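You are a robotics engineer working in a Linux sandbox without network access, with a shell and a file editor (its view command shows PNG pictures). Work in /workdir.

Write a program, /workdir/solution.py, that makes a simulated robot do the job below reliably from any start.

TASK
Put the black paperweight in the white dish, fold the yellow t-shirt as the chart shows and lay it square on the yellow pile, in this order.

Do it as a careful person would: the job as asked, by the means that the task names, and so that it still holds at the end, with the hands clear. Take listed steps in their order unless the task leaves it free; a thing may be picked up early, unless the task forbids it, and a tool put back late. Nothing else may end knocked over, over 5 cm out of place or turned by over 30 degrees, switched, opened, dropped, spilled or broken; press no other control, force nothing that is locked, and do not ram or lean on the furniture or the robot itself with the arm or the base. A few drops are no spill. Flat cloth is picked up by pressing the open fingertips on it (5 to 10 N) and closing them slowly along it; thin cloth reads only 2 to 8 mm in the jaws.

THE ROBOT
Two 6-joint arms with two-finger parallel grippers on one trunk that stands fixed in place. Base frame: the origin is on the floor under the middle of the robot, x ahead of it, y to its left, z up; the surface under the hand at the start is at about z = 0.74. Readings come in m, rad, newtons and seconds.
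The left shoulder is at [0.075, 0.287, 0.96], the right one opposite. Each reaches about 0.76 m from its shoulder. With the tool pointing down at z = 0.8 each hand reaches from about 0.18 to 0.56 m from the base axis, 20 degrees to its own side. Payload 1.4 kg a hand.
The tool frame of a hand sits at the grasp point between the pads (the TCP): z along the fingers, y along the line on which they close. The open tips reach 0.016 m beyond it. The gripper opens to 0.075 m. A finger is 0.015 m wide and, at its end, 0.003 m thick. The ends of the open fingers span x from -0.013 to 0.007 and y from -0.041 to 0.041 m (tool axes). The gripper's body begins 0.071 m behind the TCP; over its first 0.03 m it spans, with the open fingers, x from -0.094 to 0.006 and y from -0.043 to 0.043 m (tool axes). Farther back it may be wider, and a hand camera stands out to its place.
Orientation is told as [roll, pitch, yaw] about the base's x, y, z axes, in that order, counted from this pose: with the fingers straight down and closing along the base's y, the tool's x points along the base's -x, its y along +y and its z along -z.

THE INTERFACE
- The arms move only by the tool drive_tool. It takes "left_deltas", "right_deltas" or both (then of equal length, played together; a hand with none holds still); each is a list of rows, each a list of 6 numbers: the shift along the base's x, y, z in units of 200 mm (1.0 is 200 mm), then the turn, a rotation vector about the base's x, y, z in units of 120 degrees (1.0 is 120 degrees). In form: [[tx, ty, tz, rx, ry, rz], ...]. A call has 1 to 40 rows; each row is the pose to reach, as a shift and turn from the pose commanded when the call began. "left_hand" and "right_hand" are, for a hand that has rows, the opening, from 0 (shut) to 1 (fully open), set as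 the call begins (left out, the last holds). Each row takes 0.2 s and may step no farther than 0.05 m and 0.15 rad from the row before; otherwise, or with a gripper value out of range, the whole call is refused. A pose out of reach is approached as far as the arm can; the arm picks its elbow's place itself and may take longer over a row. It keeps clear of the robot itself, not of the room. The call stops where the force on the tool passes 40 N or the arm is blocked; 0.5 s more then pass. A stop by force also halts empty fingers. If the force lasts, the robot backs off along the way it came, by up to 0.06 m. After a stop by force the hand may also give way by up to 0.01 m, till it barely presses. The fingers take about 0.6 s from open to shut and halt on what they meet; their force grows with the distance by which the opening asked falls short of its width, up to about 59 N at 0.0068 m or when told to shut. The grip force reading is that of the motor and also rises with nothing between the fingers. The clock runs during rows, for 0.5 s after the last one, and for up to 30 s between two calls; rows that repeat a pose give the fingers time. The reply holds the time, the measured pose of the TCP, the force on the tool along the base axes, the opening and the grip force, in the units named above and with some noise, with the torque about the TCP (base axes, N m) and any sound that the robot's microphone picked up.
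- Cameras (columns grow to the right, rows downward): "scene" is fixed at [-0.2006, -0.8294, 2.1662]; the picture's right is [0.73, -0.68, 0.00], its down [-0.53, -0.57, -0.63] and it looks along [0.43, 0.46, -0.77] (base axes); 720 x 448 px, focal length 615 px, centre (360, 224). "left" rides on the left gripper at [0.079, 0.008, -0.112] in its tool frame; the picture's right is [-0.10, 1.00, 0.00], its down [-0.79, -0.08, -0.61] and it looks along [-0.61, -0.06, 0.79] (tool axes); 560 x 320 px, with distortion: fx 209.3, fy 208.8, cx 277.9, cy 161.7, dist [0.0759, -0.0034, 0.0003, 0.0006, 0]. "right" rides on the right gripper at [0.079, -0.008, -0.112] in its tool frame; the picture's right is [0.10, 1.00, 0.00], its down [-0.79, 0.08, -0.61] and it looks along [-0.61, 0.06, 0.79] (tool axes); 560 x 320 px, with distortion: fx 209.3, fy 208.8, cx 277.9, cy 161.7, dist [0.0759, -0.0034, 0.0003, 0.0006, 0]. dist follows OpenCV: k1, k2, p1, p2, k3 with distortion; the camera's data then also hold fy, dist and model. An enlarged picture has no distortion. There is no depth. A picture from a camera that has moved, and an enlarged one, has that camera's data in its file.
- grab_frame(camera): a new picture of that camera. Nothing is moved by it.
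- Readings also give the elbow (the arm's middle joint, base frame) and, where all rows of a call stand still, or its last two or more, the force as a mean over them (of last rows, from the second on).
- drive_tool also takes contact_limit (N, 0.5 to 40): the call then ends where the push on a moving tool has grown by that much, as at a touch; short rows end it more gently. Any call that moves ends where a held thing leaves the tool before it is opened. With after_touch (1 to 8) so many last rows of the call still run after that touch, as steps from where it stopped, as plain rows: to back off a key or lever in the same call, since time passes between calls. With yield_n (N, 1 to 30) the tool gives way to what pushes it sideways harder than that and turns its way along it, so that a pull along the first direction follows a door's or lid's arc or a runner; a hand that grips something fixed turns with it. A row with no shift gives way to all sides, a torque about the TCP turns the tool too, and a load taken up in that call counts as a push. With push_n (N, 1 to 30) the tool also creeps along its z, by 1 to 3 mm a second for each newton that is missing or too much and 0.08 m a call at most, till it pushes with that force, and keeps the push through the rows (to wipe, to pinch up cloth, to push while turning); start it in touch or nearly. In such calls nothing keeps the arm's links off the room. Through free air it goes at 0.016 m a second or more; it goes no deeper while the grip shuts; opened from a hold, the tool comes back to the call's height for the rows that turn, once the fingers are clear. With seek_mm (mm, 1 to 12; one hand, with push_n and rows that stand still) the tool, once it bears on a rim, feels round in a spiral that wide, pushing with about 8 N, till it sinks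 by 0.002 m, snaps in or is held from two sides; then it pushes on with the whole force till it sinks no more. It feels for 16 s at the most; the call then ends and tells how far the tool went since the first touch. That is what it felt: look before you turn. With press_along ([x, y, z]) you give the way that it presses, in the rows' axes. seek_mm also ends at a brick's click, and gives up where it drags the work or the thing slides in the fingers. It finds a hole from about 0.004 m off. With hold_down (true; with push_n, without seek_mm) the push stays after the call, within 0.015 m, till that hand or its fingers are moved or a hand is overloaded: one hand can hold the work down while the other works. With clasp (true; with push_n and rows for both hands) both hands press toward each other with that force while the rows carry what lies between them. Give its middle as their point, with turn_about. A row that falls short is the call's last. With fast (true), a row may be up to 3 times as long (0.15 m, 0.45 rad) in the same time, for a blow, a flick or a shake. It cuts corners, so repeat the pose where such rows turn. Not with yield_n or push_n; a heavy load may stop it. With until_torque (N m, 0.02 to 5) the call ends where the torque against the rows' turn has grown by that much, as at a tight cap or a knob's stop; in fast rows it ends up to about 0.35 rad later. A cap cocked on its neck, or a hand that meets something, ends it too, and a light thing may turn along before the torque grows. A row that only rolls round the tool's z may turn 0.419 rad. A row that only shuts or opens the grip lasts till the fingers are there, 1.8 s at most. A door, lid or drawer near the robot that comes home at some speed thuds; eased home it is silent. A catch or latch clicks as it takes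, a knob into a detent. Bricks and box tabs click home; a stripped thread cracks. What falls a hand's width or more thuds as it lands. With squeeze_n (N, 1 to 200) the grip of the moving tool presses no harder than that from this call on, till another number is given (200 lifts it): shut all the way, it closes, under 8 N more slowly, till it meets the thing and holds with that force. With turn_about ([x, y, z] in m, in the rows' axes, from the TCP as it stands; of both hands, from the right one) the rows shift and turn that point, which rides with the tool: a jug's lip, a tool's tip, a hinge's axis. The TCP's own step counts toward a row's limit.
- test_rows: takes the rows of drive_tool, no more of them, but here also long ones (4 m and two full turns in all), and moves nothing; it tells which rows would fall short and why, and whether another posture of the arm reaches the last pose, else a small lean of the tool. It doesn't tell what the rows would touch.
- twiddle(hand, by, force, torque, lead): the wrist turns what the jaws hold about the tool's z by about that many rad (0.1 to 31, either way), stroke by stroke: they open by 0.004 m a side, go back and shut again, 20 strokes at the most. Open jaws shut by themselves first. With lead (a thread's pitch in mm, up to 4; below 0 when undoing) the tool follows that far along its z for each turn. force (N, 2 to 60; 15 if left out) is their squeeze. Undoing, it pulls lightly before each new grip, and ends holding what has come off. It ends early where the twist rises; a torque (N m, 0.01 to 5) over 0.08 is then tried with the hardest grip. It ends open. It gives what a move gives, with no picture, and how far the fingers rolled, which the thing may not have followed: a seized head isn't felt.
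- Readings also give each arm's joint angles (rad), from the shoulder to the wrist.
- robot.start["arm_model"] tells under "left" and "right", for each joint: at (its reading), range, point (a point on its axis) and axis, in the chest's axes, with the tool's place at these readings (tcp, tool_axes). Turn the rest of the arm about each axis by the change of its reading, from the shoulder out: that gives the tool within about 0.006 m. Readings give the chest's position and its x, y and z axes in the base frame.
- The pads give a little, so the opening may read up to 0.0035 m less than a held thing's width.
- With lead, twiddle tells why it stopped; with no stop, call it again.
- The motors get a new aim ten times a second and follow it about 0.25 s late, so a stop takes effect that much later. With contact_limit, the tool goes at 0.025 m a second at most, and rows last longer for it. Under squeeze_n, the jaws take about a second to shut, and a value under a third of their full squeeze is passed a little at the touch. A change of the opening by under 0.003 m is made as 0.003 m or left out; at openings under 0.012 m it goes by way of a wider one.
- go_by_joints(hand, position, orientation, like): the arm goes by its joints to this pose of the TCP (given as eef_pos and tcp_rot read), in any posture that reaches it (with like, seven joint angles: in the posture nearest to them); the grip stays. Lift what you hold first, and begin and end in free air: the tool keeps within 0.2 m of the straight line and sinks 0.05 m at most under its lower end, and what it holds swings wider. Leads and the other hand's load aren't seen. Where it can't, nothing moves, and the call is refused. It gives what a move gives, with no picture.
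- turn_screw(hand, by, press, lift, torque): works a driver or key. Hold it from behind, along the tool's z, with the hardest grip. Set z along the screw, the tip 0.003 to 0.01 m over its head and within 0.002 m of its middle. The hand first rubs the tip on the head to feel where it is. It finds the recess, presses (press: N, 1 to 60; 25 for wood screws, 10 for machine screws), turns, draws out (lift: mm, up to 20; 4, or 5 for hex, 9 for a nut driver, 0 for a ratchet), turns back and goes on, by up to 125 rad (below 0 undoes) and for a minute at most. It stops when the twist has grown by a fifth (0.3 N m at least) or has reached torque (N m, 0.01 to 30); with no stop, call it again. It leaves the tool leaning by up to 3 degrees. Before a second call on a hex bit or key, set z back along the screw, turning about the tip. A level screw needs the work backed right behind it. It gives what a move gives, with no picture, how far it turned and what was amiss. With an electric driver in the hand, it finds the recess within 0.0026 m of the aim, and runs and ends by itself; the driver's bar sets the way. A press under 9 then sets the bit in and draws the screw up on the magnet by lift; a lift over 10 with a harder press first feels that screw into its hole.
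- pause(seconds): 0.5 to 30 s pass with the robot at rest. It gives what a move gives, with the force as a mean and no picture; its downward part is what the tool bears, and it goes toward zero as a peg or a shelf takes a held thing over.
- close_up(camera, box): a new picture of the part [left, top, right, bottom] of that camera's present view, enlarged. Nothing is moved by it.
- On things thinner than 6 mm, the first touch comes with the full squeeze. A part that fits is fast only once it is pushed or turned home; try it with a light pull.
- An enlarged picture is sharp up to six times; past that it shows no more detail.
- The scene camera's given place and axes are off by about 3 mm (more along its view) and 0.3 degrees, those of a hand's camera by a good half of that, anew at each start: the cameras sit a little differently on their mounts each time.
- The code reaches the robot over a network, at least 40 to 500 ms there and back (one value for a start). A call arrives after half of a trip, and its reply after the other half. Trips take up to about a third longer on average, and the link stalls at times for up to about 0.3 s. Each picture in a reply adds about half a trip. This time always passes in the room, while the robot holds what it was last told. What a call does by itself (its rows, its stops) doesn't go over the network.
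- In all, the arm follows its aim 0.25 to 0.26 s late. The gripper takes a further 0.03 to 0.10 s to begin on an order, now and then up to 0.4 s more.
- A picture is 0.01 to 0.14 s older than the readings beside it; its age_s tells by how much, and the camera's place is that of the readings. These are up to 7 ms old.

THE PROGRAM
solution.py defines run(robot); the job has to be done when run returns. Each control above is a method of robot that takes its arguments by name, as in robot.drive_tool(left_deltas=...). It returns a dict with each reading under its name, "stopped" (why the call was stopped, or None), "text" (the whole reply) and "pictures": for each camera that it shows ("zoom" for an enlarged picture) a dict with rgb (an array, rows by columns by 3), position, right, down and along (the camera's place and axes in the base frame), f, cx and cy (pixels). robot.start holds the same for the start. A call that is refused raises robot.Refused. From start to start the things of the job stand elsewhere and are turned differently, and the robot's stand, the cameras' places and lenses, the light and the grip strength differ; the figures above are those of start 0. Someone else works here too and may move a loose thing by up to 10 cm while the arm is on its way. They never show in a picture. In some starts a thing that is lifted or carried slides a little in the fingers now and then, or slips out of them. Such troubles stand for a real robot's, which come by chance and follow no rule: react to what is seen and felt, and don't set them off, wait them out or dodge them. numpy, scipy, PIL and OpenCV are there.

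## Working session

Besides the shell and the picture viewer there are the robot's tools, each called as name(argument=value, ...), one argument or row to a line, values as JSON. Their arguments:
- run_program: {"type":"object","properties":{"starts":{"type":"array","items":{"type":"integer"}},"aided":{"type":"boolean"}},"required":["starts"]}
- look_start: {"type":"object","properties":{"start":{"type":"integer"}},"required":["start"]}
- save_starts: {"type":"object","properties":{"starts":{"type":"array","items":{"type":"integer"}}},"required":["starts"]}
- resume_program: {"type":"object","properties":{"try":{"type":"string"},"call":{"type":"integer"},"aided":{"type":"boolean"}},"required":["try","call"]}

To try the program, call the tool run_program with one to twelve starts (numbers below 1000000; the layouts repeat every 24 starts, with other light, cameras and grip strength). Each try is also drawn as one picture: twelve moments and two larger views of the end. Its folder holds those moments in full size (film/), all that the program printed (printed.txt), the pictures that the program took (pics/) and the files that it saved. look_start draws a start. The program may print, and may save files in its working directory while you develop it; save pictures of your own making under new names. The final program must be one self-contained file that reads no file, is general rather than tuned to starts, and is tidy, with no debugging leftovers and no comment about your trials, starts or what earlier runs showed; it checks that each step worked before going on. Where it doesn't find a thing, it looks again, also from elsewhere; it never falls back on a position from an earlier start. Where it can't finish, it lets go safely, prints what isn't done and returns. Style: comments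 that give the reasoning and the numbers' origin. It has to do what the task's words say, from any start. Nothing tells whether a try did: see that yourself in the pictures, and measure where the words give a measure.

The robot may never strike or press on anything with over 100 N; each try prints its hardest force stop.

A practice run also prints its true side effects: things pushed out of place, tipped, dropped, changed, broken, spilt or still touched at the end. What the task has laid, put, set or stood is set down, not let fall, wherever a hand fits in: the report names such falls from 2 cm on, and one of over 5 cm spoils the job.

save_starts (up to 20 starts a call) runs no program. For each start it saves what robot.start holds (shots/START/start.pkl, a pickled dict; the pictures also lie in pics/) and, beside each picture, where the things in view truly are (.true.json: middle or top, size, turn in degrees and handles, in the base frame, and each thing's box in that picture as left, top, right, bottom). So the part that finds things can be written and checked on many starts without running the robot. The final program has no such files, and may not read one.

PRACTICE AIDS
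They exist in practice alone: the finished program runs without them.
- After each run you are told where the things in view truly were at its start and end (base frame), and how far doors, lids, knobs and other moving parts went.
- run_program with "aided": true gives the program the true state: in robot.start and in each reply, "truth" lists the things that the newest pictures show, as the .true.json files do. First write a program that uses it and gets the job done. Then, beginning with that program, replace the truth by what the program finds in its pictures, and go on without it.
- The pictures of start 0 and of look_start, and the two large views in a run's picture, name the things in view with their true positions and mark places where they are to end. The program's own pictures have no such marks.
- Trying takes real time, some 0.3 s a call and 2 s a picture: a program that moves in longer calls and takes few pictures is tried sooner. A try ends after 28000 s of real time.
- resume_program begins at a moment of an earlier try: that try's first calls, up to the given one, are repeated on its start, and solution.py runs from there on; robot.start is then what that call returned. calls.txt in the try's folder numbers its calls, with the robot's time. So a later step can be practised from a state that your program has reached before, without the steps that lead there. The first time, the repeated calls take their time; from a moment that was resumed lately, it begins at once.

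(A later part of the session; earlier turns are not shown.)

```bash
cd /workdir; wc -l dev/*.py; cat dev/core.py
```

```text
    23 dev/an12.py
    17 dev/an9.py
    14 dev/build.py
    58 dev/camfit.py
    43 dev/camfit2.py
    45 dev/camfit3.py
    46 dev/camfit4.py
    11 dev/cols.py
   516 dev/core.py
    88 dev/dbg.py
    24 dev/e1.py
    12 dev/e10.py
     6 dev/e11.py
    20 dev/e12.py
     4 dev/e13.py
    11 dev/e14.py
    10 dev/e15.py
    12 dev/e16.py
     9 dev/e17.py
     8 dev/e18.py
     8 dev/e19.py
    32 dev/e2.py
    12 dev/e20.py
    38 dev/e21.py
     4 dev/e22.py
     6 dev/e23.py
    15 dev/e24.py
     7 dev/e25.py
     5 dev/e26.py
     7 dev/e27.py
    15 dev/e3.py
    32 dev/e4.py
    27 dev/e5.py
    19 dev/e6.py
    61 dev/e7.py
    28 dev/e8.py
    30 dev/e9.py
     8 dev/find.py
    23 dev/fitcal.py
    36 dev/fitcal2.py
    19 dev/fitcal3.py
    27 dev/gfit.py
    36 dev/gfit2.py
    19 dev/grid.py
   169 dev/job1.py
   203 dev/job2.py
    77 dev/job3.py
   112 dev/job4.py
    31 dev/kin.py
    87 dev/late.py
    70 dev/lib0.py
   122 dev/lib1.py
    41 dev/off.py
    27 dev/rect.py
   119 dev/see.py
    12 dev/sh.py
    18 dev/sheet.py
    30 dev/side2.py
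    65 dev/side3.py
    59 dev/side4.py
    55 dev/side5.py
    86 dev/steps.py
    18 dev/t1.py
    28 dev/tmpl.py
     8 dev/zs.py
  2928 total
from collections import namedtuple
from contextlib import suppress
from itertools import chain

import cv2
import numpy as np
from scipy.optimize import least_squares
from scipy.spatial import cKDTree
from scipy.spatial.transform import Rotation

LEFT, RIGHT = "left", "right"
SIDE = {LEFT: 1, RIGHT: -1}
TABLE = 0.74
# Empty fingertips travel this high: 0.035 m over the paperweight on the pile.
CLEAR_HEIGHT = 0.84
FULL_OPENING = 0.075
UP = np.array([0.0, 0.0, 1.0])
# Tool axes with the fingers straight down and closing along the base's y.
FINGERS_DOWN = np.diag([-1.0, 1.0, -1.0])
# The middle of the fingers' ends, in the tool frame (from the robot's description).
TIP = np.array([-0.003, 0.0, 0.016])
# From there to the hand's camera, and the middle of what it sees past the fingers.
CAMERA = np.array([0.082, 0.0, -0.128])
CLEAR_VIEW = np.array([-0.28, 0.0, 0.96])

# The joints act as springs (N m/rad) behind dry friction, which leaves each so many
# rad short of its aim. Both follow from comparing the commands with the readings.
STIFFNESS = np.array([80.0, 80.0, 80.0, 13.0, 10.0, 10.0])
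FRICTION = np.array([0.003, 0.020, 0.012, 0.010, 0.011, 0.011])

# A goal for a hand: where the fingertips truly are, the tool's axes, and how hard (N)
# the tips press down.
Pose = namedtuple("Pose", "tip axes press", defaults=[0.0])


class Trouble(Exception):
    """A step did not work and cannot be put right."""


class OutOfReach(Trouble):
    """No posture of the arm gives the pose."""


def vec(*values):
    return np.array(values, float)


def unit(v):
    return v / np.linalg.norm(v)


def rotation(rotvec):
    return cv2.Rodrigues(np.asarray(rotvec, float))[0]


def turn_between(a, b):
    """The rotation vector that takes the axes a to the axes b."""
    return Rotation.from_matrix(b @ a.T).as_rotvec()


def heading(degrees):
    return vec(np.cos(np.radians(degrees)), np.sin(np.radians(degrees)), 0)


def bearing(v):
    return np.degrees(np.arctan2(v[1], v[0]))


def tool_axes(yaw, tilt=0.0, roll=0.0):
    """Fingers down, their tips swung toward the heading yaw by tilt and to its left by
    roll (degrees). With no roll the jaws close on a level line across that heading."""
    turn = Rotation.from_euler("ZXY", [yaw, roll, -tilt], degrees=True)
    return turn.as_matrix() @ FINGERS_DOWN


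def lean(toward, tilt):
    """The turn that swings the fingertips toward this heading by tilt (degrees)."""
    return rotation(heading(toward - 90) * np.radians(tilt))


def touching(pose):
    """The pose with the lowest corner of the fingers' ends where their middle was."""
    return Pose(pose.tip + pose.axes[:, 0] * 0.008 * np.clip(pose.axes[2, 0] / 0.15, -1, 1), pose.axes)


def raised(pose, height):
    return Pose(pose.tip + height * UP, pose.axes)


class Frame:
    """A place on the table: u runs along the heading yaw, v to its left."""

    def __init__(self, x, y, yaw):
        self.origin, self.yaw = vec(x, y, TABLE), yaw
        self.u, self.v = heading(yaw), heading(yaw + 90)

    def __call__(self, u, v, height=0.0):
        return self.origin + u * self.u + v * self.v + height * UP

    def local(self, points):
        return (np.asarray(points) - self.origin) @ np.c_[self.u, self.v]


class Arm:
    """The kinematics of one arm, as read and as it truly is."""

    # The true arm differs from the read one by an offset of each joint (6 values), by
    # a shift of the fingertips in mid reach (3) and one of the camera on its mount (3).
    # These are their usual sizes, from the robot's description.
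    USUAL_ERROR = np.r_[np.radians([0.8, 0.8, 0.8, 2.5, 2.5, 2.0]), 0.005, 0.005, 0.0015, [0.002] * 3]

    def __init__(self, name, model, chest):
        self.name = name
        self.joints = [i for i, (low, high) in enumerate(model["range"]) if high > low]
        self.zero, self.limits, self.points, self.axes = (
            np.array(model[key])[self.joints] for key in ("at", "range", "point", "axis"))
        self.points = self.points + chest
        self.axes /= np.linalg.norm(self.axes, axis=1, keepdims=True)
        self.tcp = np.array(model["tcp"]) + chest
        self.tool = Rotation.from_matrix(np.array(model["tool_axes"]).T).as_matrix()
        self.base = self.points[0] * [1, 1, 0]
        self.error = np.zeros(12)
        self.mid_jacobian = np.zeros((3, 6))
        ahead = -20 * SIDE[name]
        self.mid, _ = self.solve(Pose(self.base + 0.45 * heading(ahead) + TABLE * UP, tool_axes(ahead)), self.zero)
        self.mid_jacobian = self.read_pose(self.mid)[2][:3]

    def read_pose(self, q):
        """The TCP, the tool's axes and the fingertips' Jacobian that the readings q imply."""
        turn, shift, points, axes = np.eye(3), np.zeros(3), [], []
        for point, axis, angle in zip(self.points, self.axes, q - self.zero):
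            points.append(turn @ point + shift)
            axes.append(turn @ axis)
            turn = turn @ rotation(axis * angle)
            shift = points[-1] - turn @ point
        tcp, tool, axes = turn @ self.tcp + shift, turn @ self.tool, np.array(axes)
        return tcp, tool, np.r_[np.cross(axes, tcp + tool @ TIP - np.array(points)).T, axes.T]

    def true_pose(self, q, error=None):
        """The true fingertips, tool axes and Jacobian at the readings q."""
        error = self.error if error is None else error
        tcp, tool, jacobian = self.read_pose(q + error[:6])
        return tcp + tool @ TIP + error[6:9] - self.mid_jacobian @ error[:6], tool, jacobian

    def solve(self, pose, q, margin=0.0, error=None):
        """The readings that bring the hand truly to the pose, and by how much they miss it."""
        low, high = self.limits[:, 0] + margin, self.limits[:, 1] - margin
        # Under 0.6 rad the elbow is nearly straight, and the arm strays from its readings.
        low[2] = 0.6 + margin
        # Out of reach, the hand rather leans than leaves its place.
        weight = np.repeat([1.0, 0.05], 3)
        q = np.clip(q, low, high)
        for _ in range(40):
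            tip, tool, jacobian = self.true_pose(q, error)
            miss = weight * np.r_[pose.tip - tip, turn_between(tool, pose.axes)]
            free = np.ones(6, bool)
            while True:
                usable = weight[:, None] * jacobian * free
                step = usable.T @ np.linalg.solve(usable @ usable.T + 1e-5 * np.eye(6), miss)
                blocked = free & (((q <= low) & (step < 0)) | ((q >= high) & (step > 0)))
                if not blocked.any():
                    break
                free &= ~blocked
            if np.abs(step).max() < 3e-4:
                break
            q = np.clip(q + step * min(1.0, 0.4 / np.abs(step).max()), low, high)
        return q, np.linalg.norm(miss)

    def reaches(self, pose):
        """Whether both the true joints and their readings keep clear of their limits."""
        return (self.solve(pose, self.mid, 0.12, np.zeros(12))[1] < 2e-4
                and self.solve(pose, self.mid, 0.03)[1] < 2e-4)

    def bearing(self, point):
        return bearing(point - self.base)


class Hands:
    """Moves both arms through true fingertip poses."""

    def __init__(self, robot):
        self.robot, self.state = robot, dict(robot.start)
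        chest = np.array(self.state["chest position"])
        self.arm = {h: Arm(h, self.state["arm_model"][h], chest) for h in SIDE}
        self.command, self.aim, self.lead, self.goal = {}, {}, {}, {}
        for hand in SIDE:
            self.start_from_reading(hand)

    def call(self, control, **arguments):
        reply = getattr(self.robot, control)(**arguments)
        self.state.update(reply)
        return reply

    def angles(self, hand):
        return np.array(self.state[hand + "_joint angles"])[self.arm[hand].joints]

    def reading(self, hand):
        turn = Rotation.from_euler("xyz", self.state[hand + "_tcp_rot"]).as_matrix()
        return np.array(self.state[hand + "_eef_pos"]), turn @ FINGERS_DOWN

    def where(self, hand):
        return Pose(*self.arm[hand].true_pose(self.angles(hand))[:2])

    def opening(self, hand):
        return self.state[hand + "_opening"]

    def start_from_reading(self, hand):
        """At the start and after a stop the robot's command is its measured pose."""
        self.command[hand] = Pose(*self.reading(hand))
        self.aim[hand], self.lead[hand] = self.angles(hand), np.zeros(6)
        self.goal[hand] = self.where(hand)

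    def take_stock(self, hand):
        """After a row that fell short the robot's command is unknown: this sets it anew."""
        self.start_from_reading(hand)
        with suppress(self.robot.Refused):
            self.call("go_by_joints", hand=hand, position=list(self.state[hand + "_eef_pos"]),
                      orientation=list(self.state[hand + "_tcp_rot"]), like=list(self.state[hand + "_joint angles"]))

    def command_for(self, hand, pose):
        """The pose to command so that the soft joints end at the wanted one: each is
        led by its friction, and wound up by the torque that the press takes."""
        arm = self.arm[hand]
        q, _ = arm.solve(pose, self.aim[hand])
        q = q - arm.true_pose(q)[2][2] * pose.press / STIFFNESS
        # The friction changes sides within the first 0.004 rad of a move.
        self.lead[hand] = np.clip(self.lead[hand] + (q - self.aim[hand]) / 0.002, -1, 1)
        self.aim[hand] = q
        return Pose(*arm.read_pose(q + FRICTION * self.lead[hand])[:2])

    def move(self, paths, speed=0.2, opening=None, rest=0, **options):
        """Takes the hands together through their lists of poses, at no more than speed
        (m/s), and stays for rest rows. The opening (m) is set first. Returns why the
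        robot stopped short, or None."""
        paths = {h: [path] if isinstance(path, Pose) else path for h, path in paths.items()}
        commands = []
        for ends in zip(*paths.values()):
            starts = [self.goal[h] for h in paths]
            # A row lasts 0.2 s. A turn of 1 rad counts as a way of 0.25 m.
            way = max(max(np.linalg.norm(b.tip - a.tip), 0.25 * np.linalg.norm(turn_between(a.axes, b.axes)),
                          0.004 * abs(b.press - a.press)) for a, b in zip(starts, ends))
            steps = max(1, int(np.ceil(way / (0.2 * speed))))
            commands += [{h: self.command_for(h, between(a, b, (i + 1) / steps)) for h, a, b in zip(paths, starts, ends)}
                         for i in range(steps)]
            self.goal.update(zip(paths, ends))
        commands += commands[-1:] * rest
        if opening is not None:
            options.update({hand + "_hand": opening / FULL_OPENING for hand in paths})
        while commands:
            reply = self.call("drive_tool", **self.next_rows(commands), **options)
            if reply["stopped"]:
                for hand in paths:
                    self.start_from_reading(hand)
                return reply["stopped"]
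            for hand in paths:
                if hand + " hand out of reach" in reply["text"]:
                    self.take_stock(hand)
        return None

    def next_rows(self, commands):
        """Takes the rows of one call from the commands: up to 40, of 0.05 m and 0.15 rad at most."""
        origin = {hand: self.command[hand] for hand in commands[0]}
        rows = {hand + "_deltas": [] for hand in origin}
        for _ in range(40):
            if not commands:
                break
            steps = [(self.command[hand], command) for hand, command in commands[0].items()]
            parts = np.ceil(max(max(np.linalg.norm(b.tip - a.tip) / 0.049,
                                    np.linalg.norm(turn_between(a.axes, b.axes)) / 0.147, 1) for a, b in steps))
            for (hand, start), (a, b) in zip(origin.items(), steps):
                row = self.command[hand] = between(a, b, 1 / parts)
                rows[hand + "_deltas"].append(
                    np.r_[(row.tip - start.tip) / 0.2, turn_between(start.axes, row.axes) / np.radians(120)].tolist())
            if parts == 1:
                commands.pop(0)
        return rows

    def shift(self, hands, by, **options):
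        return self.move({h: Pose(self.goal[h].tip + by, self.goal[h].axes) for h in hands}, **options)

    def come_down(self, goals, height, **options):
        """Goes down to this height over the goals and returns them, shifted by what the
        joints' friction left the hands short on the way: it does the same further down."""
        stopped = self.move({h: [raised(goal, height + more) for more in (0.03, 0.01)] for h, goal in goals.items()},
                            speed=0.1, **options)
        short = {h: self.goal[h].tip - self.where(h).tip for h in goals}
        if stopped or max(map(np.linalg.norm, short.values())) > 0.02:
            return None
        goals = {h: Pose(goal.tip + short[h] * [1, 1, 0], goal.axes) for h, goal in goals.items()}
        return None if self.move({h: raised(goal, height) for h, goal in goals.items()}, speed=0.1) else goals

    def first_reached(self, hand, poses):
        pose = next(filter(self.arm[hand].reaches, poses), None)
        if pose is None:
            raise OutOfReach(f"the {hand} hand does not reach where it has to go")
        return pose

    def level(self, hand, tip, yaw, least=0.0, most=50.0):
        """The pose at tip with level jaws and the least tilt that the arm reaches."""
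        return self.first_reached(hand, (Pose(tip, tool_axes(yaw, tilt)) for tilt in np.arange(least, most + 1, 2.5)))

    def leaning(self, hand, tip, axes):
        """The pose at tip with these axes, leant away from the shoulder as far as it takes."""
        away = self.arm[hand].bearing(tip)
        return self.first_reached(hand, (Pose(tip, lean(away, tilt) @ axes) for tilt in np.arange(0, 66, 2.5)))

    def look_at(self, hand, target, distance, yaw, tilt=0.0):
        """A view of the target from this distance, past the open fingers."""
        leant = (lean(self.arm[hand].bearing(target), more) @ tool_axes(yaw, tilt) for more in np.arange(0, 66, 2.5))
        pose = self.first_reached(hand, (Pose(target - axes @ (distance * CLEAR_VIEW + CAMERA), axes) for axes in leant))
        self.travel({hand: pose}, opening=FULL_OPENING, rest=2)
        return self.look(hand)

    def travel(self, goals, **options):
        """Takes empty hands to their goals, over all that lies on the table."""
        paths = {}
        for hand, goal in goals.items():
            start = self.goal[hand]
            paths[hand] = [raised(pose, max(0.0, CLEAR_HEIGHT - pose.tip[2])) for pose in (start, goal)] + [goal]
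        if self.move(paths, speed=0.25, **options):
            raise Trouble("an arm was stopped on its way")

    def park(self, hand):
        self.travel({hand: self.level(hand, vec(0.3, 0.36 * SIDE[hand], 0.93), 0)})

    def look(self, hand):
        picture = self.call("grab_frame", camera=hand)["pictures"][hand]
        return View(picture, self.arm[hand], self.angles(hand), *self.reading(hand))


def between(a, b, share):
    return Pose(a.tip + share * (b.tip - a.tip), rotation(share * turn_between(a.axes, b.axes)) @ a.axes,
                a.press + share * (b.press - a.press))


# ---------------------------------------------------------------------------- seeing

# Lack of blue, as a share of the brightness: about 0.28 on the cloth and under 0.08 on
# the table, whatever the light. The cloth's edge is half way.
YELLOW = 0.165


def sample(image, pixels):
    """The image's values at these (column, row) places; pixel centres lie at halves."""
    at = np.asarray(pixels, np.float32) - 0.5
    flat = at.ndim == 2
    values = cv2.remap(image, at[None] if flat else at, None, cv2.INTER_LINEAR, borderMode=cv2.BORDER_CONSTANT)
    return values[0] if flat else values


class View:
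    """A picture of a hand camera, placed by the present calibration of its arm."""

    def __init__(self, picture, arm, angles, tcp, tool):
        self.arm, self.angles = arm, angles
        self.mount = tool.T @ (picture["position"] - tcp) - TIP
        self.mount_axes = tool.T @ np.c_[picture["right"], picture["down"], picture["along"]]
        self.lens = np.array([[picture["f"], 0, picture["cx"]],
                              [0, picture.get("fy", picture["f"]), picture["cy"]], [0, 0, 1]])
        self.distortion = np.array(picture.get("dist", np.zeros(5)), float)
        self.rgb = cv2.GaussianBlur(picture["rgb"].astype(np.float32), (0, 0), 0.7)
        red, green, blue = cv2.split(self.rgb)
        self.yellow = (np.minimum(red, 1.15 * green) - blue) / (red + green + blue + 30)
        self.yellow[green < 0.72 * red] = 0  # brown wood is no cloth
        self.edge_rays, self.beside_rays = self.cloth_edges()

    def camera(self, error=None):
        error = self.arm.error if error is None else error
        tip, tool, _ = self.arm.true_pose(self.angles, error)
        return tip + tool @ (self.mount + error[9:]), tool @ self.mount_axes

    def rays(self, pixels):
        if not len(pixels):
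            return np.zeros((0, 3))
        flat = cv2.undistortPoints(np.asarray(pixels, float).reshape(-1, 1, 2), self.lens, self.distortion)[:, 0]
        return np.c_[flat, np.ones(len(flat))]

    def on_plane(self, rays, z, error=None):
        """Where the rays meet the height z; rays near the horizon end far away."""
        place, axes = self.camera(error)
        rays = rays @ axes.T
        return place + rays * ((place[2] - z) / np.maximum(-rays[:, 2], 0.05))[:, None]

    def pixels(self, points):
        place, axes = self.camera()
        seen = (points - place) @ axes
        flat = seen[..., :2] / np.maximum(seen[..., 2:], 1e-3)
        square = (flat ** 2).sum(-1, keepdims=True)
        # The tangential terms move a point by under half a pixel; past the picture's
        # corners the radial ones would fold back.
        k1, k2 = self.distortion[:2]
        flat = flat * np.where(square < 4, 1 + k1 * square + k2 * square ** 2, 2)
        return flat * np.diag(self.lens)[:2] + self.lens[:2, 2]

    def cloth_edges(self):
        """Rays to where yellow cloth borders on the table, and to one pixel farther out."""
        contours, _ = cv2.findContours((self.yellow > YELLOW).astype(np.uint8), cv2.RETR_LIST, cv2.CHAIN_APPROX_NONE)
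        points = [contour[::2, 0] + 0.5 for contour in contours if len(contour) > 60]
        if not points:
            return np.zeros((2, 0, 3))
        points = np.vstack(points)
        smooth = cv2.GaussianBlur(self.yellow, (0, 0), 1.2)
        outward = -np.c_[sample(cv2.Sobel(smooth, -1, 1, 0), points), sample(cv2.Sobel(smooth, -1, 0, 1), points)]
        outward /= np.linalg.norm(outward, axis=1, keepdims=True) + 1e-9
        here, next_out = sample(self.yellow, points), sample(self.yellow, points + outward)
        points = points + outward * np.clip((here - YELLOW) / np.maximum(here - next_out, 1e-3), 0, 1.5)[:, None]
        # The table is about 0.8 as bright as the cloth, the fingers in front of it 0.3.
        inside, outside = (sample(self.rgb, points + side * outward)[:, 1] for side in (-3, 3))
        good = (outside > 0.55 * inside) & (sample(self.yellow, points + 4 * outward) < 0.75 * YELLOW)
        good &= (points > 4).all(1) & (points < np.array(self.yellow.shape[::-1]) - 4).all(1)
        return self.rays(points[good]), self.rays(points[good] + outward[good])

    def outline(self, low, high):
        """The cloth's edges in the base frame, for cloth that bulges between the heights
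        low and high: the camera sees the foot of a side that faces it, else the top.
        Gives the points, their outward normals and the size of a pixel across each."""
        place = self.camera()[0]
        points = self.on_plane(self.edge_rays, high)
        along = np.cross(self.edge_rays, np.c_[(self.beside_rays - self.edge_rays)[:, 1::-1] * [1, -1], 0 * points[:, 0]])
        normals = along @ self.camera()[1].T * [1, 1, 0]
        across = self.on_plane(self.beside_rays, high) - points
        pixel = (across * normals).sum(1) / (np.linalg.norm(normals, axis=1) + 1e-12)
        normals = normals * (np.sign(pixel) / (np.linalg.norm(normals, axis=1) + 1e-12))[:, None]
        heights = np.where(((place - points) * normals).sum(1) > 0, low, high)
        return self.on_plane(self.edge_rays, heights), normals, np.abs(pixel) + 1e-9


class Shape:
    """A symmetric outline, as close points with their outward normals."""

    def __init__(self, left_half):
        self.corners = np.array(left_half + [(u, -v) for u, v in left_half[::-1]], float)
        points, normals = [], []
        for a, b in zip(self.corners, np.roll(self.corners, -1, axis=0)):
            count = max(1, int(np.linalg.norm(b - a) / 0.002))
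            points += [a + (b - a) * (i + 0.5) / count for i in range(count)]
            normals += [unit(vec(a[1] - b[1], b[0] - a[0]))] * count
        self.points, self.normals = np.array(points), np.array(normals)
        # Edges that face another way count as farther off: 0.03 m for a radian.
        self.tree = cKDTree(np.c_[self.points, 0.03 * self.normals])

    def match(self, frame, points, normals, gate):
        """Which edge points lie within gate of this outline, and the nearest place on it."""
        local, facing = frame.local(points), frame.local(frame.origin + normals)
        nearest = self.tree.query(np.c_[local, 0.03 * facing])[1]
        good = np.linalg.norm(local - self.points[nearest], axis=1) < gate
        return good & ((facing * self.normals[nearest]).sum(1) > 0.8), nearest


# Half of the flat shirt's outline (u from the hem, v from the middle), as the cameras
# measure it: hem corner, armpit, cuff, shoulder, collar.
HALF_SHIRT = [(0, 0.1668), (0.262, 0.1672), (0.249, 0.205), (0.341, 0.262), (0.392, 0.180), (0.420, 0.108),
              (0.432, 0.078), (0.446, 0.055), (0.439, 0.036), (0.434, 0.015)]
FLAT_SHIRT = Shape(HALF_SHIRT)
SHIRT_HEIGHTS = TABLE + 0.001, TABLE + 0.004


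def calibrate(views, shirt, gates):
    """Fits the flat shirt's place and the errors of the arms to the views together.
    Returns the shirt's frame and the number of edge points that agree with it."""
    arms = list({view.arm.name: view.arm for view in views}.values())
    usual = np.tile(Arm.USUAL_ERROR, len(arms))
    for gate in gates:
        matches = []
        for view in views:
            points, normals, pixel = view.outline(*SHIRT_HEIGHTS)
            good, nearest = FLAT_SHIRT.match(shirt, points, normals, gate + 2 * pixel)
            # Neighbouring points err alike, so each counts as much less sure than a pixel.
            doubt = 4 * np.hypot(pixel[good], 0.001)
            matches.append((view, view.edge_rays[good], points[good, 2], nearest[good], doubt))

        def misfit(x):
            frame, errors = Frame(*x[:3]), dict(zip(arms, x[3:].reshape(-1, 12)))
            parts = []
            for view, rays, heights, nearest, doubt in matches:
                off = frame.local(view.on_plane(rays, heights, errors[view.arm])) - FLAT_SHIRT.points[nearest]
                off = (off * FLAT_SHIRT.normals[nearest]).sum(1)
                parts.append(off / doubt / (1 + (3 * off / gate) ** 2) ** 0.25)
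            return np.concatenate(parts + [x[3:] / usual])

        x = np.concatenate([shirt.origin[:2], [shirt.yaw]] + [arm.error for arm in arms])
        x = least_squares(misfit, x, x_scale=np.r_[0.01, 0.01, 1.0, usual], max_nfev=3).x
        shirt = Frame(*x[:3])
        for arm, error in zip(arms, x[3:].reshape(-1, 12)):
            arm.error = error
    return shirt, [len(match[1]) for match in matches]


def refit(shape, frame, views, near, gates=(0.03, 0.015, 0.006, 0.004), heights=SHIRT_HEIGHTS):
    """Moves the frame until the part of the shape for which near(u, v) holds lies on the
    edges seen. Returns the new frame and the share of that part that was found."""
    points, normals, pixel = map(np.concatenate, zip(*(view.outline(*heights) for view in views)))
    wanted = near(*shape.points.T)
    pivot = shape.points[wanted].mean(0)
    start = frame

    def placed(x):
        turned = Frame(0, 0, start.yaw + x[2])
        return Frame(*(start(*pivot) - turned(*pivot))[:2] + x[:2], turned.yaw)

    x = np.zeros(3)
    for gate in gates:
        good, nearest = shape.match(placed(x), points, normals, gate + pixel)
        good &= wanted[nearest]

        def misfit(x):
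            off = ((placed(x).local(points[good]) - shape.points[nearest[good]]) * shape.normals[nearest[good]]).sum(1)
            # A part is seldom more than 0.02 m and 10 degrees from where it was.
            return np.r_[off / (4 * np.hypot(pixel[good], 0.001)) / (1 + (3 * off / gate) ** 2) ** 0.25,
                         x / [0.02, 0.02, 10]]

        x = least_squares(misfit, x, x_scale=[0.01, 0.01, 5], max_nfev=5).x
    if not good.any():
        return frame, 0.0
    found = cKDTree(placed(x).local(points[good])).query(shape.points[wanted])[0] < 0.006
    return placed(x), found.mean()
```

```bash
cd /workdir; cat dev/see.py
```

```text
def rough_place(shape, view, heights, yaws, middle, reach):
    """Where, within reach of middle, the shape best covers the cloth's edges in this view."""
    points, normals, _ = view.outline(*heights)
    near = np.linalg.norm(points - view.camera()[0], axis=1) < 0.65
    points, normals = points[near], normals[near]
    best, cell = (-1, None), 0.01
    bins = [np.arange(m - reach, m + reach, cell) for m in middle[:2]]
    # Each edge point votes for the places of the shape that would explain it.
    for yaw in yaws:
        axes = np.array([heading(yaw)[:2], heading(yaw + 90)[:2]])
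        seen, known = np.nonzero(normals[:, :2] @ (shape.normals[::5] @ axes).T > 0.96)
        votes, xs, ys = np.histogram2d(*(points[seen, :2] - shape.points[::5][known] @ axes).T, bins=bins)
        votes = cv2.GaussianBlur(votes, (0, 0), 1.5)
        i, j = np.unravel_index(votes.argmax(), votes.shape)
        if votes[i, j] > best[0]:
            best = votes[i, j], Frame(xs[i] + cell / 2, ys[j] + cell / 2, yaw)
    return best[1]


def everywhere(u, v):
    return np.isfinite(u)


class Edges:
    """The cloth's edges in some views, to be measured along straight stretches."""

    def __init__(self, views, heights):
        self.points, self.normals, _ = map(np.concatenate, zip(*(view.outline(*heights) for view in views)))

    def beyond(self, frame, u, v, facing, length=0.04, gate=0.04):
        """How far beyond (u, v) the edge lies that faces this way (degrees from u), or nan."""
        out, along = heading(facing)[:2], heading(facing + 90)[:2]
        local = frame.local(self.points) - (u, v)
        near = (np.abs(local @ along) < length / 2) & (np.abs(local @ out) < gate)
        near &= frame.local(frame.origin + self.normals) @ out > 0.7
        return np.median(local[near] @ out) if near.sum() > 2 else np.nan


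# A shirt of the pile, from its middle, as the cameras measure it; the collar points along u.
PILE = Shape([(-0.112, 0.02), (-0.109, 0.06), (-0.103, 0.08), (-0.08, 0.086), (0, 0.089), (0.075, 0.09),
              (0.088, 0.086), (0.096, 0.07), (0.108, 0.052), (0.102, 0.033), (0.098, 0.012)])
PILE_TOP = TABLE + 0.042
PILE_HEIGHTS = TABLE + 0.01, TABLE + 0.032
DISH_SIZE = 0.1, 0.09
DISH_FLOOR, DISH_RIM = TABLE + 0.004, TABLE + 0.016
WEIGHT_WIDTH, WEIGHT_HEIGHT = 0.046, 0.024


def find_pile(view, middle, reach):
    pile = rough_place(PILE, view, PILE_HEIGHTS, range(-30, 31, 5), middle, reach)
    pile, share = refit(PILE, pile, [view], everywhere, (0.02, 0.01, 0.006), PILE_HEIGHTS)
    dbg('pile',pile.origin[:2],round(pile.yaw,1),round(share,2))  #D
    return pile if share > 0.5 else None


def plan_view(view, middle, reach, z, cell):
    """The picture as seen from straight above at the height z, with rows along x and
    columns along y, and the place of each of its cells."""
    steps = np.arange(-reach, reach, cell)
    places = np.dstack(np.meshgrid(middle[0] + steps, middle[1] + steps, [z], indexing="ij"))
    return sample(view.rgb, view.pixels(places)), places


def find_dish(view, middle, reach, partly_hidden=False):
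    """The middle of the dish's floor, found by the rim: a bright line on four sides."""
    cell = 0.002
    image, places = plan_view(view, middle, reach + 0.07, DISH_RIM, cell)
    white = np.log(image.min(2) + 5)
    # What is left when all that is narrower than 0.018 m is taken away, is no rim.
    lines = np.minimum(cv2.morphologyEx(white, cv2.MORPH_TOPHAT, np.ones((9, 9))), 0.15)
    x, y = np.meshgrid(*[cell * np.arange(-40, 41)] * 2, indexing="ij")
    coloured = cv2.blur(np.float32(image.min(2) < 0.65 * image.max(2)), (51, 51))
    within = (np.linalg.norm(places[..., :2] - middle[:2], axis=2) < reach) & (coloured < 0.12)
    best = (0, None)
    for yaw in np.radians(np.arange(0, 180, 6)):
        local, sides = (x * np.cos(yaw) + y * np.sin(yaw), y * np.cos(yaw) - x * np.sin(yaw)), []
        for axis, sign in ((0, 1), (0, -1), (1, 1), (1, -1)):
            beyond = sign * local[axis] - DISH_SIZE[axis] / 2
            stretch = np.abs(local[1 - axis]) < DISH_SIZE[1 - axis] / 2 - 0.008
            rim, outside = (stretch * np.exp(-((beyond - at) / wide) ** 2)
                            for at, wide in ((-0.002, 0.002), (0.008, 0.004)))
            sides.append(cv2.filter2D(lines, -1, rim / rim.sum() - outside / outside.sum()))
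        # The weaker sides count most: other things give one or two good lines, too.
        weights = [0, 0.45, 0.25, 0.1] if partly_hidden else [0.35, 0.35, 0.2, 0.1]
        score = np.tensordot(weights, np.sort(sides, axis=0), 1) * within
        at = np.unravel_index(score.argmax(), score.shape)
        if score[at] > best[0]:
            best = score[at], vec(*places[at][:2], DISH_FLOOR)
    dbg('dish',best[1],round(best[0],3))  #D
    # The dish scores about 0.1, half hidden 0.06; the chart's lines of text up to 0.04.
    return best[1] if best[0] > 0.047 else None


def find_weight(view, middle, reach, floor):
    """The middle of the paperweight's foot, if it stands at the height floor."""
    cell = 0.002
    image, places = plan_view(view, middle, reach + 0.05, floor + WEIGHT_HEIGHT / 2, cell)
    bright = image.max(2)
    bright[bright == 0] = np.median(bright)  # outside the picture
    bright = bright / (cv2.morphologyEx(bright, cv2.MORPH_CLOSE, np.ones((41, 41))) + 1e-3)
    # It is about a quarter as bright as all that it can stand on. The lower shares part
    # it from a shadow.
    darks = [cv2.morphologyEx(np.uint8(bright <= share), cv2.MORPH_CLOSE, np.ones((3, 3))) for share in (0.42, 0.34, 0.27)]
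    best = (0.012, None)
    for contour in chain(*(cv2.findContours(dark, cv2.RETR_EXTERNAL, cv2.CHAIN_APPROX_SIMPLE)[0] for dark in darks)):
        hull = cv2.convexHull(contour)
        (column, row), sides, _ = cv2.minAreaRect(hull)
        centre = places[0, 0] + cell * vec(row, column, 0)
        # Seen aslant it is longer by its height, and its nearer top looks larger.
        sight = centre - view.camera()[0]
        long = WEIGHT_WIDTH + WEIGHT_HEIGHT * np.linalg.norm(sight[:2] / sight[2])
        misfit = np.abs(cell * np.sort(sides) - (WEIGHT_WIDTH, long)) @ (1, 0.5)
        whole = hull.min() > 0 and hull.max() < len(bright) - 1
        if misfit < best[0] and whole and cv2.contourArea(contour) > 0.7 * cv2.contourArea(hull):
            best = misfit, vec(*(centre - 0.003 * unit(sight))[:2], floor)
    dbg('weight',best[1],round(best[0],4))  #D
    return best[1]
```

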